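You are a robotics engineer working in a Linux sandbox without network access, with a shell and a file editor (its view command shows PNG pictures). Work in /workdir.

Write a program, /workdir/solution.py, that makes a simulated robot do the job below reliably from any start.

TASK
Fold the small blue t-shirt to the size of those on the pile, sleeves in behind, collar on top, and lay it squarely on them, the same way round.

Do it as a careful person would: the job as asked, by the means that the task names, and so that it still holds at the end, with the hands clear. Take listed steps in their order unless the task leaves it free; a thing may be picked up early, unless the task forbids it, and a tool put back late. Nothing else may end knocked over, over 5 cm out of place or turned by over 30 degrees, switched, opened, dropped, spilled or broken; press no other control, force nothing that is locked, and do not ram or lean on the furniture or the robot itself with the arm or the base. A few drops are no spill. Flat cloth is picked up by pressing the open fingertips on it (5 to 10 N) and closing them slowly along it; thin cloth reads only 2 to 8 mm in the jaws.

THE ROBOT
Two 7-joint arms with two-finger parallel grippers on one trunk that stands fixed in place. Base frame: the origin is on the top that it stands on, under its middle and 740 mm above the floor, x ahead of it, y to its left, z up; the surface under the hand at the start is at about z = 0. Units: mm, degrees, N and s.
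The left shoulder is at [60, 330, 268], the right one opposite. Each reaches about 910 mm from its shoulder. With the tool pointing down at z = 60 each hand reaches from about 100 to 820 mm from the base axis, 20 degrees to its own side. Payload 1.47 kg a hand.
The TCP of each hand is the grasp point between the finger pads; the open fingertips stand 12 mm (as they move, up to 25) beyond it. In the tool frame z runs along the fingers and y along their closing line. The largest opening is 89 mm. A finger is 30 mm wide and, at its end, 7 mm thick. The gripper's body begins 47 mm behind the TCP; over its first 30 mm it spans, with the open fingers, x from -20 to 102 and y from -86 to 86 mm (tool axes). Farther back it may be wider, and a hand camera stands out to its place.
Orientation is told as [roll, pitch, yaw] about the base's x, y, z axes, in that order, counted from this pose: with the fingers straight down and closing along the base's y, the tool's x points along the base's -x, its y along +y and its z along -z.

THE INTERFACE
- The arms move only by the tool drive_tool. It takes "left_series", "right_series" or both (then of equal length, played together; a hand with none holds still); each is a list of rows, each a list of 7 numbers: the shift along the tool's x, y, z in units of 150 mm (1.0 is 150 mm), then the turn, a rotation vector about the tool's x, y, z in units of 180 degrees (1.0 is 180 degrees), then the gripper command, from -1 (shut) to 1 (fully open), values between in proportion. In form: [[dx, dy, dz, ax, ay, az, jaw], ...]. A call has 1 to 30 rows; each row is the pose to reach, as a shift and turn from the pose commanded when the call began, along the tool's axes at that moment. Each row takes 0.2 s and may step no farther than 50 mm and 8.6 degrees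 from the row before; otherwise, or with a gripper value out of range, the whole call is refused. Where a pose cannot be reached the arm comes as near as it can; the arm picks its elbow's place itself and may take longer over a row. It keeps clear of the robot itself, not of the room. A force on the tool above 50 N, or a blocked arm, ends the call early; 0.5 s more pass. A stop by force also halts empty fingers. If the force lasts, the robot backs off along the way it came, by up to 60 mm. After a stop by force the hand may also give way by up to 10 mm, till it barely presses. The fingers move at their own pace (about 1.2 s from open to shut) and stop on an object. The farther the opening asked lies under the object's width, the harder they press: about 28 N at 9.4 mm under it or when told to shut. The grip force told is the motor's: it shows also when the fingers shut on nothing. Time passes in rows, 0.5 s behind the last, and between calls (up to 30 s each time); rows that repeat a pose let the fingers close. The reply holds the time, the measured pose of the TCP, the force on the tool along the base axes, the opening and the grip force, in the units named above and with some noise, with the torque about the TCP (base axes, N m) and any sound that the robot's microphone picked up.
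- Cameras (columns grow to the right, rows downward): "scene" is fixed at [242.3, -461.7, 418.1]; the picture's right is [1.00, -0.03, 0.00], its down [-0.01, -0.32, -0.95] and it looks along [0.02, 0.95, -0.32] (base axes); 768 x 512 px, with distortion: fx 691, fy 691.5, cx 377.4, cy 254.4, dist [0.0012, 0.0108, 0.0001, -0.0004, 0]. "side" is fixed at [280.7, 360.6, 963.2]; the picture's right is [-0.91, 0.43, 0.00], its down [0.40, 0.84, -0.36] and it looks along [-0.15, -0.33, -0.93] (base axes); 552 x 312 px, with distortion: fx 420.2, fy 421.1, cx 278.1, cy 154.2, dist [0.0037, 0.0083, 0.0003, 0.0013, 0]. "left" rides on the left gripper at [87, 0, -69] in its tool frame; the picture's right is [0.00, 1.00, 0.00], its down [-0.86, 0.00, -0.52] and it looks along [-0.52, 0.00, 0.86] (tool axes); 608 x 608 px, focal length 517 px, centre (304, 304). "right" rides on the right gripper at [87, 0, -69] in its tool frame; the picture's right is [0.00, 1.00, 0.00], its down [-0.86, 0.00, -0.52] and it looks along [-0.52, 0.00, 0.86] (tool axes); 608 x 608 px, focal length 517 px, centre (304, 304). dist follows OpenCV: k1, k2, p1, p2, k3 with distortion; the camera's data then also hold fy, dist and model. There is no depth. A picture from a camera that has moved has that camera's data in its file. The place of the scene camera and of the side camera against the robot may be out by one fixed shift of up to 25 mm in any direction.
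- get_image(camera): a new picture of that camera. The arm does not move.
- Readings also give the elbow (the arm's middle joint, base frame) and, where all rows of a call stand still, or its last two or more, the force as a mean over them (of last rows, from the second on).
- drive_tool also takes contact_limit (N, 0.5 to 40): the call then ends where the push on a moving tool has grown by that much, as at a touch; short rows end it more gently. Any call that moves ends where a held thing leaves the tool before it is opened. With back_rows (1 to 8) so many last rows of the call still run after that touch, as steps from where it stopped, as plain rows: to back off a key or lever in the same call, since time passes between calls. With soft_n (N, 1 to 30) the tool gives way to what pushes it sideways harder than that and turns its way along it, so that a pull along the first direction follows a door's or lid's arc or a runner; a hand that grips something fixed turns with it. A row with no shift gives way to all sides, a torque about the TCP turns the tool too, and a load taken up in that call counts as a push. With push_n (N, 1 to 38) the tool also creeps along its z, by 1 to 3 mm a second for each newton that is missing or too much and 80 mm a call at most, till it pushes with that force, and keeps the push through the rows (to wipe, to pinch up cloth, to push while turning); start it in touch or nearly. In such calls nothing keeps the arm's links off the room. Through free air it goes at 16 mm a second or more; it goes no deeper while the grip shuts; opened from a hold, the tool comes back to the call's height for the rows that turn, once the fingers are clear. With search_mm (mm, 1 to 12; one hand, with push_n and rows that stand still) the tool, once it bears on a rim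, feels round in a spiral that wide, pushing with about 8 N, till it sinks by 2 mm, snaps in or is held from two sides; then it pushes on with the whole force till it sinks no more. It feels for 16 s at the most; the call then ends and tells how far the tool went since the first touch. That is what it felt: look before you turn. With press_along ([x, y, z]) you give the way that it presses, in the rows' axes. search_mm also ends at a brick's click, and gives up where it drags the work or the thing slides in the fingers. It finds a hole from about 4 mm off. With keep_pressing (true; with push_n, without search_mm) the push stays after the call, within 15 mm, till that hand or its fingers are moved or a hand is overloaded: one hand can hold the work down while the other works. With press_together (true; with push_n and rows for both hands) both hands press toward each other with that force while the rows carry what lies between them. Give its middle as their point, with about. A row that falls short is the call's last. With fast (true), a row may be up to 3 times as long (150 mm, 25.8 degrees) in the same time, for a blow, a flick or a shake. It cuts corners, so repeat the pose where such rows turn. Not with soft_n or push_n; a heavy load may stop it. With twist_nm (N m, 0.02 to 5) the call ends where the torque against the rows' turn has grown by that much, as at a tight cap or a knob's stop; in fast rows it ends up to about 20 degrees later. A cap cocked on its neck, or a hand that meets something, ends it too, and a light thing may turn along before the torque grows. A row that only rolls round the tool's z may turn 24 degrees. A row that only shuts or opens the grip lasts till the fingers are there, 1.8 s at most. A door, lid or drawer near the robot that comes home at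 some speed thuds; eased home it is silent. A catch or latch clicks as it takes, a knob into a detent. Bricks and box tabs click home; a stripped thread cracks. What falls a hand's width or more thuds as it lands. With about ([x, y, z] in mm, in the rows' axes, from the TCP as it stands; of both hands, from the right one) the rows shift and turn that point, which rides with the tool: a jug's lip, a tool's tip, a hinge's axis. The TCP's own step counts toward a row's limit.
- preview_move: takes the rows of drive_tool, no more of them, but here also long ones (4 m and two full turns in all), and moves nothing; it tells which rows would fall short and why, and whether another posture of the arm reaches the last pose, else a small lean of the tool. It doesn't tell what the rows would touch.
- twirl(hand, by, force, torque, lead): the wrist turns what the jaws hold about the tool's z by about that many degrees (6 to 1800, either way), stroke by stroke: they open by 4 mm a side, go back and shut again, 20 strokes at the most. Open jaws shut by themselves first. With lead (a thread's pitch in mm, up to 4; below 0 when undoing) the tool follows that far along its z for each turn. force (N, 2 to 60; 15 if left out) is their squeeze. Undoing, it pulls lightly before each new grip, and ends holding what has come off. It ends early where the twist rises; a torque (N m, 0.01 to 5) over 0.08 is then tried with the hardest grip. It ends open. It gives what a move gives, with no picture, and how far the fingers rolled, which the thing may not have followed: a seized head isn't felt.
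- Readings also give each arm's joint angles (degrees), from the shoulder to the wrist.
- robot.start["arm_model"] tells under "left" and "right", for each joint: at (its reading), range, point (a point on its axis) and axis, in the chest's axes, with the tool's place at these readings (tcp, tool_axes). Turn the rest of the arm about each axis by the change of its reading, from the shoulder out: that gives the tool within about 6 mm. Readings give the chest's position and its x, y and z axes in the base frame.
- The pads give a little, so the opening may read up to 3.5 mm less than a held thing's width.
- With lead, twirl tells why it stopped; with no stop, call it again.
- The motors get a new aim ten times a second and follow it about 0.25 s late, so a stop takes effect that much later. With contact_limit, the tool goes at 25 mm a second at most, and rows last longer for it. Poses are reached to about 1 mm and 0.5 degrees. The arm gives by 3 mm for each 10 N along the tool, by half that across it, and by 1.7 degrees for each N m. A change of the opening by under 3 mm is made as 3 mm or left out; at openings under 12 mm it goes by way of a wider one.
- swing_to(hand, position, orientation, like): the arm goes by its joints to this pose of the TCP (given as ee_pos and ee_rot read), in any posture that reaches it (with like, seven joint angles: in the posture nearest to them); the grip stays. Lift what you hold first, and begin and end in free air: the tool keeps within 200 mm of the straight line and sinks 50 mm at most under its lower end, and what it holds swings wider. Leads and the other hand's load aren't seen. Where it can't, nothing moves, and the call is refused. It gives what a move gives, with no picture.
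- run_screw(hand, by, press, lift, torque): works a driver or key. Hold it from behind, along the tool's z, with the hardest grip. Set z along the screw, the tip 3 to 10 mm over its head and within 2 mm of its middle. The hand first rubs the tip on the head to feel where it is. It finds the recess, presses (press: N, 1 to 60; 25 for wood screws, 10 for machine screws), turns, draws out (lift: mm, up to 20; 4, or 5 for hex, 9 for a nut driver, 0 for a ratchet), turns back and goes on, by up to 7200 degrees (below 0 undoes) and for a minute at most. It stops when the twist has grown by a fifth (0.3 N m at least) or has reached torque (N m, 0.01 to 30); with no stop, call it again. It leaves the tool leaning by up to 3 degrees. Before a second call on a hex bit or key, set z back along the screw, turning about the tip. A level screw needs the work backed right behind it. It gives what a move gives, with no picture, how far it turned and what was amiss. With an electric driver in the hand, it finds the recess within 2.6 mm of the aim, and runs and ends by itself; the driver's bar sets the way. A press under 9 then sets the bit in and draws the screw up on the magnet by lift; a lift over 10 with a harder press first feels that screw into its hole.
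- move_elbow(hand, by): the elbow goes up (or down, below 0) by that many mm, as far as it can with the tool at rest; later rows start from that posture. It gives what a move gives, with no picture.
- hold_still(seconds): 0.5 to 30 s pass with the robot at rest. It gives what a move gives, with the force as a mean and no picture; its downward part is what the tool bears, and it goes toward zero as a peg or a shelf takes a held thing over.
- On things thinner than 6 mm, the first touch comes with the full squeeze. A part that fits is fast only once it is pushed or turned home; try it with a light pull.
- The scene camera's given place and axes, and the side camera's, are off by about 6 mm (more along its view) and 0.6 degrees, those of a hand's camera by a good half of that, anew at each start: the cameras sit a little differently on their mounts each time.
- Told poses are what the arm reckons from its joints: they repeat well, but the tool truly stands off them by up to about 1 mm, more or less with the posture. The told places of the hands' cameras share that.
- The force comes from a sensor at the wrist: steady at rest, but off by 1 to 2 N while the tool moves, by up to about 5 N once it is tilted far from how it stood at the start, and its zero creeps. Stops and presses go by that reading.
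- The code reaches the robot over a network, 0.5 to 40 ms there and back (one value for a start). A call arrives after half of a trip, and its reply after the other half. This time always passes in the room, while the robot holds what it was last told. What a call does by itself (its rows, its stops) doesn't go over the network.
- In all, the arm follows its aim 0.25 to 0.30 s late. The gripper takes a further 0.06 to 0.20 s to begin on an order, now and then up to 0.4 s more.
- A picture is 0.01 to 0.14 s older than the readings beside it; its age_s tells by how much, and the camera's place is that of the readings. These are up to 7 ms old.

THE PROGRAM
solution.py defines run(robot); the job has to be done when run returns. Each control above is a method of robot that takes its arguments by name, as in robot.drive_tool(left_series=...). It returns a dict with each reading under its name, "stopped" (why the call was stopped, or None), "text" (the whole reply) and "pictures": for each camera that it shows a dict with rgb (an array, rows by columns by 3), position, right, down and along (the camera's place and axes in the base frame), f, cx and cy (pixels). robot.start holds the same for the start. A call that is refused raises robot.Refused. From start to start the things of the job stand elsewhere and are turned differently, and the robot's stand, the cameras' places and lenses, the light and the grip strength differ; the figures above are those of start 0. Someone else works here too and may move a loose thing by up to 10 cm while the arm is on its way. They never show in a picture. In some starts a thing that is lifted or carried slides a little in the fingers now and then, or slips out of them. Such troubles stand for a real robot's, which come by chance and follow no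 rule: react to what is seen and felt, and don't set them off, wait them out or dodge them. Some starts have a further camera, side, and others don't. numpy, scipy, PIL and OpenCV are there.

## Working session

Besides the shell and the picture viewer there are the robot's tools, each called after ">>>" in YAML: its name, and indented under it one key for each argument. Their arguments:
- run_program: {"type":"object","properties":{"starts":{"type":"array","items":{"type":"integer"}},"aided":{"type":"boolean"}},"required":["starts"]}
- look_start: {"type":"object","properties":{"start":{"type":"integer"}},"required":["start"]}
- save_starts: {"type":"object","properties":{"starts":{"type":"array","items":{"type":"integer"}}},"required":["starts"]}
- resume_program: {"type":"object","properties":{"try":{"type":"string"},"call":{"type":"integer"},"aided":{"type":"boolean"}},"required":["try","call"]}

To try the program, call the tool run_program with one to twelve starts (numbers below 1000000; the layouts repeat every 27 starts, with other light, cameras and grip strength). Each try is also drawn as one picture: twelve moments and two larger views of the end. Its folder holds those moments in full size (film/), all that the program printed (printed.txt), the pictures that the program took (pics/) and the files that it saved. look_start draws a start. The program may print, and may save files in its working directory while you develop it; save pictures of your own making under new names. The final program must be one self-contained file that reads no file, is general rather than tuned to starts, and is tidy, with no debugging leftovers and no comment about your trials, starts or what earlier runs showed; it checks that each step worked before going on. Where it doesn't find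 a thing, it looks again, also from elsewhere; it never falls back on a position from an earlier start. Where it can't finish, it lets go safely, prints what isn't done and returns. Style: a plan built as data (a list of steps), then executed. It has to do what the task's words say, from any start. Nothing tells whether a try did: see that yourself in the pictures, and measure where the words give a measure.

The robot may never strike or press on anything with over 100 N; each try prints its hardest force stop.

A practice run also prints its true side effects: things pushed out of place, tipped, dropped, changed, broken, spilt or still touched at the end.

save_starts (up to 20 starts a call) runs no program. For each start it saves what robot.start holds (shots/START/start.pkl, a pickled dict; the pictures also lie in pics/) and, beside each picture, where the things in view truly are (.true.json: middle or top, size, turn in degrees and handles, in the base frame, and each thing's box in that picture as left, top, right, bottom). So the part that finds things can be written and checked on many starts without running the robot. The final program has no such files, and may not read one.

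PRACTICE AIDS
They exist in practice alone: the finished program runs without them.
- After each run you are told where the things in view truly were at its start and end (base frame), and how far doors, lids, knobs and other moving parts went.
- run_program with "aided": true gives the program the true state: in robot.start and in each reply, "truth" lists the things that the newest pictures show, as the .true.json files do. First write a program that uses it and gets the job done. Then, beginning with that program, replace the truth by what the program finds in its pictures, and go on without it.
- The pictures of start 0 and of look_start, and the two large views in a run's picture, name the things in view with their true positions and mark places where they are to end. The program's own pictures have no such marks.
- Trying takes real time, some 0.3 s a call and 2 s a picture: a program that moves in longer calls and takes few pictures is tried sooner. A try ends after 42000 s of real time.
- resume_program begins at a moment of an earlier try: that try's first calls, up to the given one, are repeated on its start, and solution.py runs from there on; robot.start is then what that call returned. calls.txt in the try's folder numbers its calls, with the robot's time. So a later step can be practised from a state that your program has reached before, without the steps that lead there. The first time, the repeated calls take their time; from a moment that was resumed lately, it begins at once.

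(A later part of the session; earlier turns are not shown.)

View /workdir/tmp/s.png

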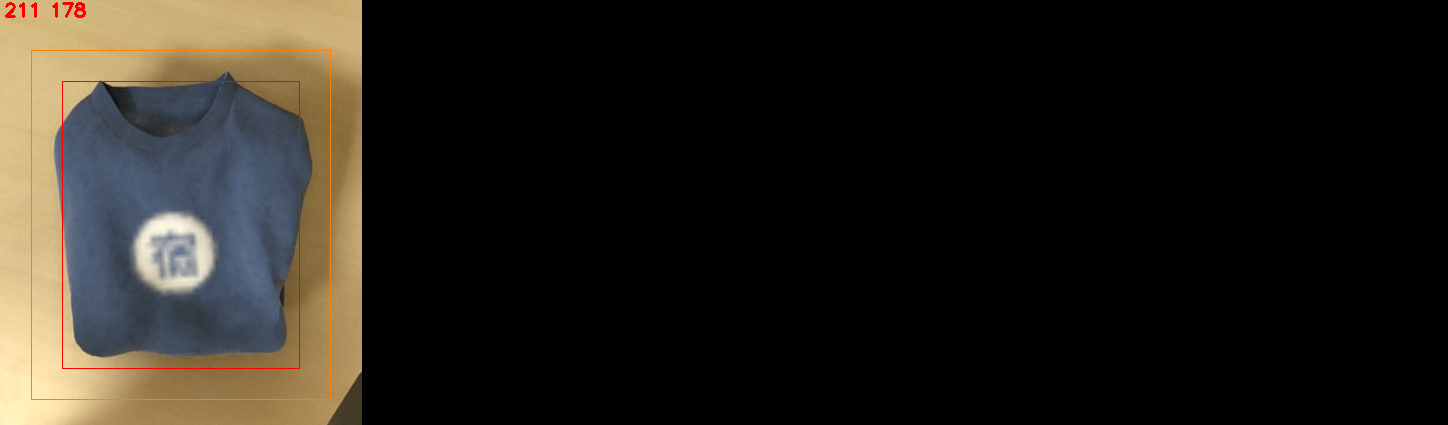

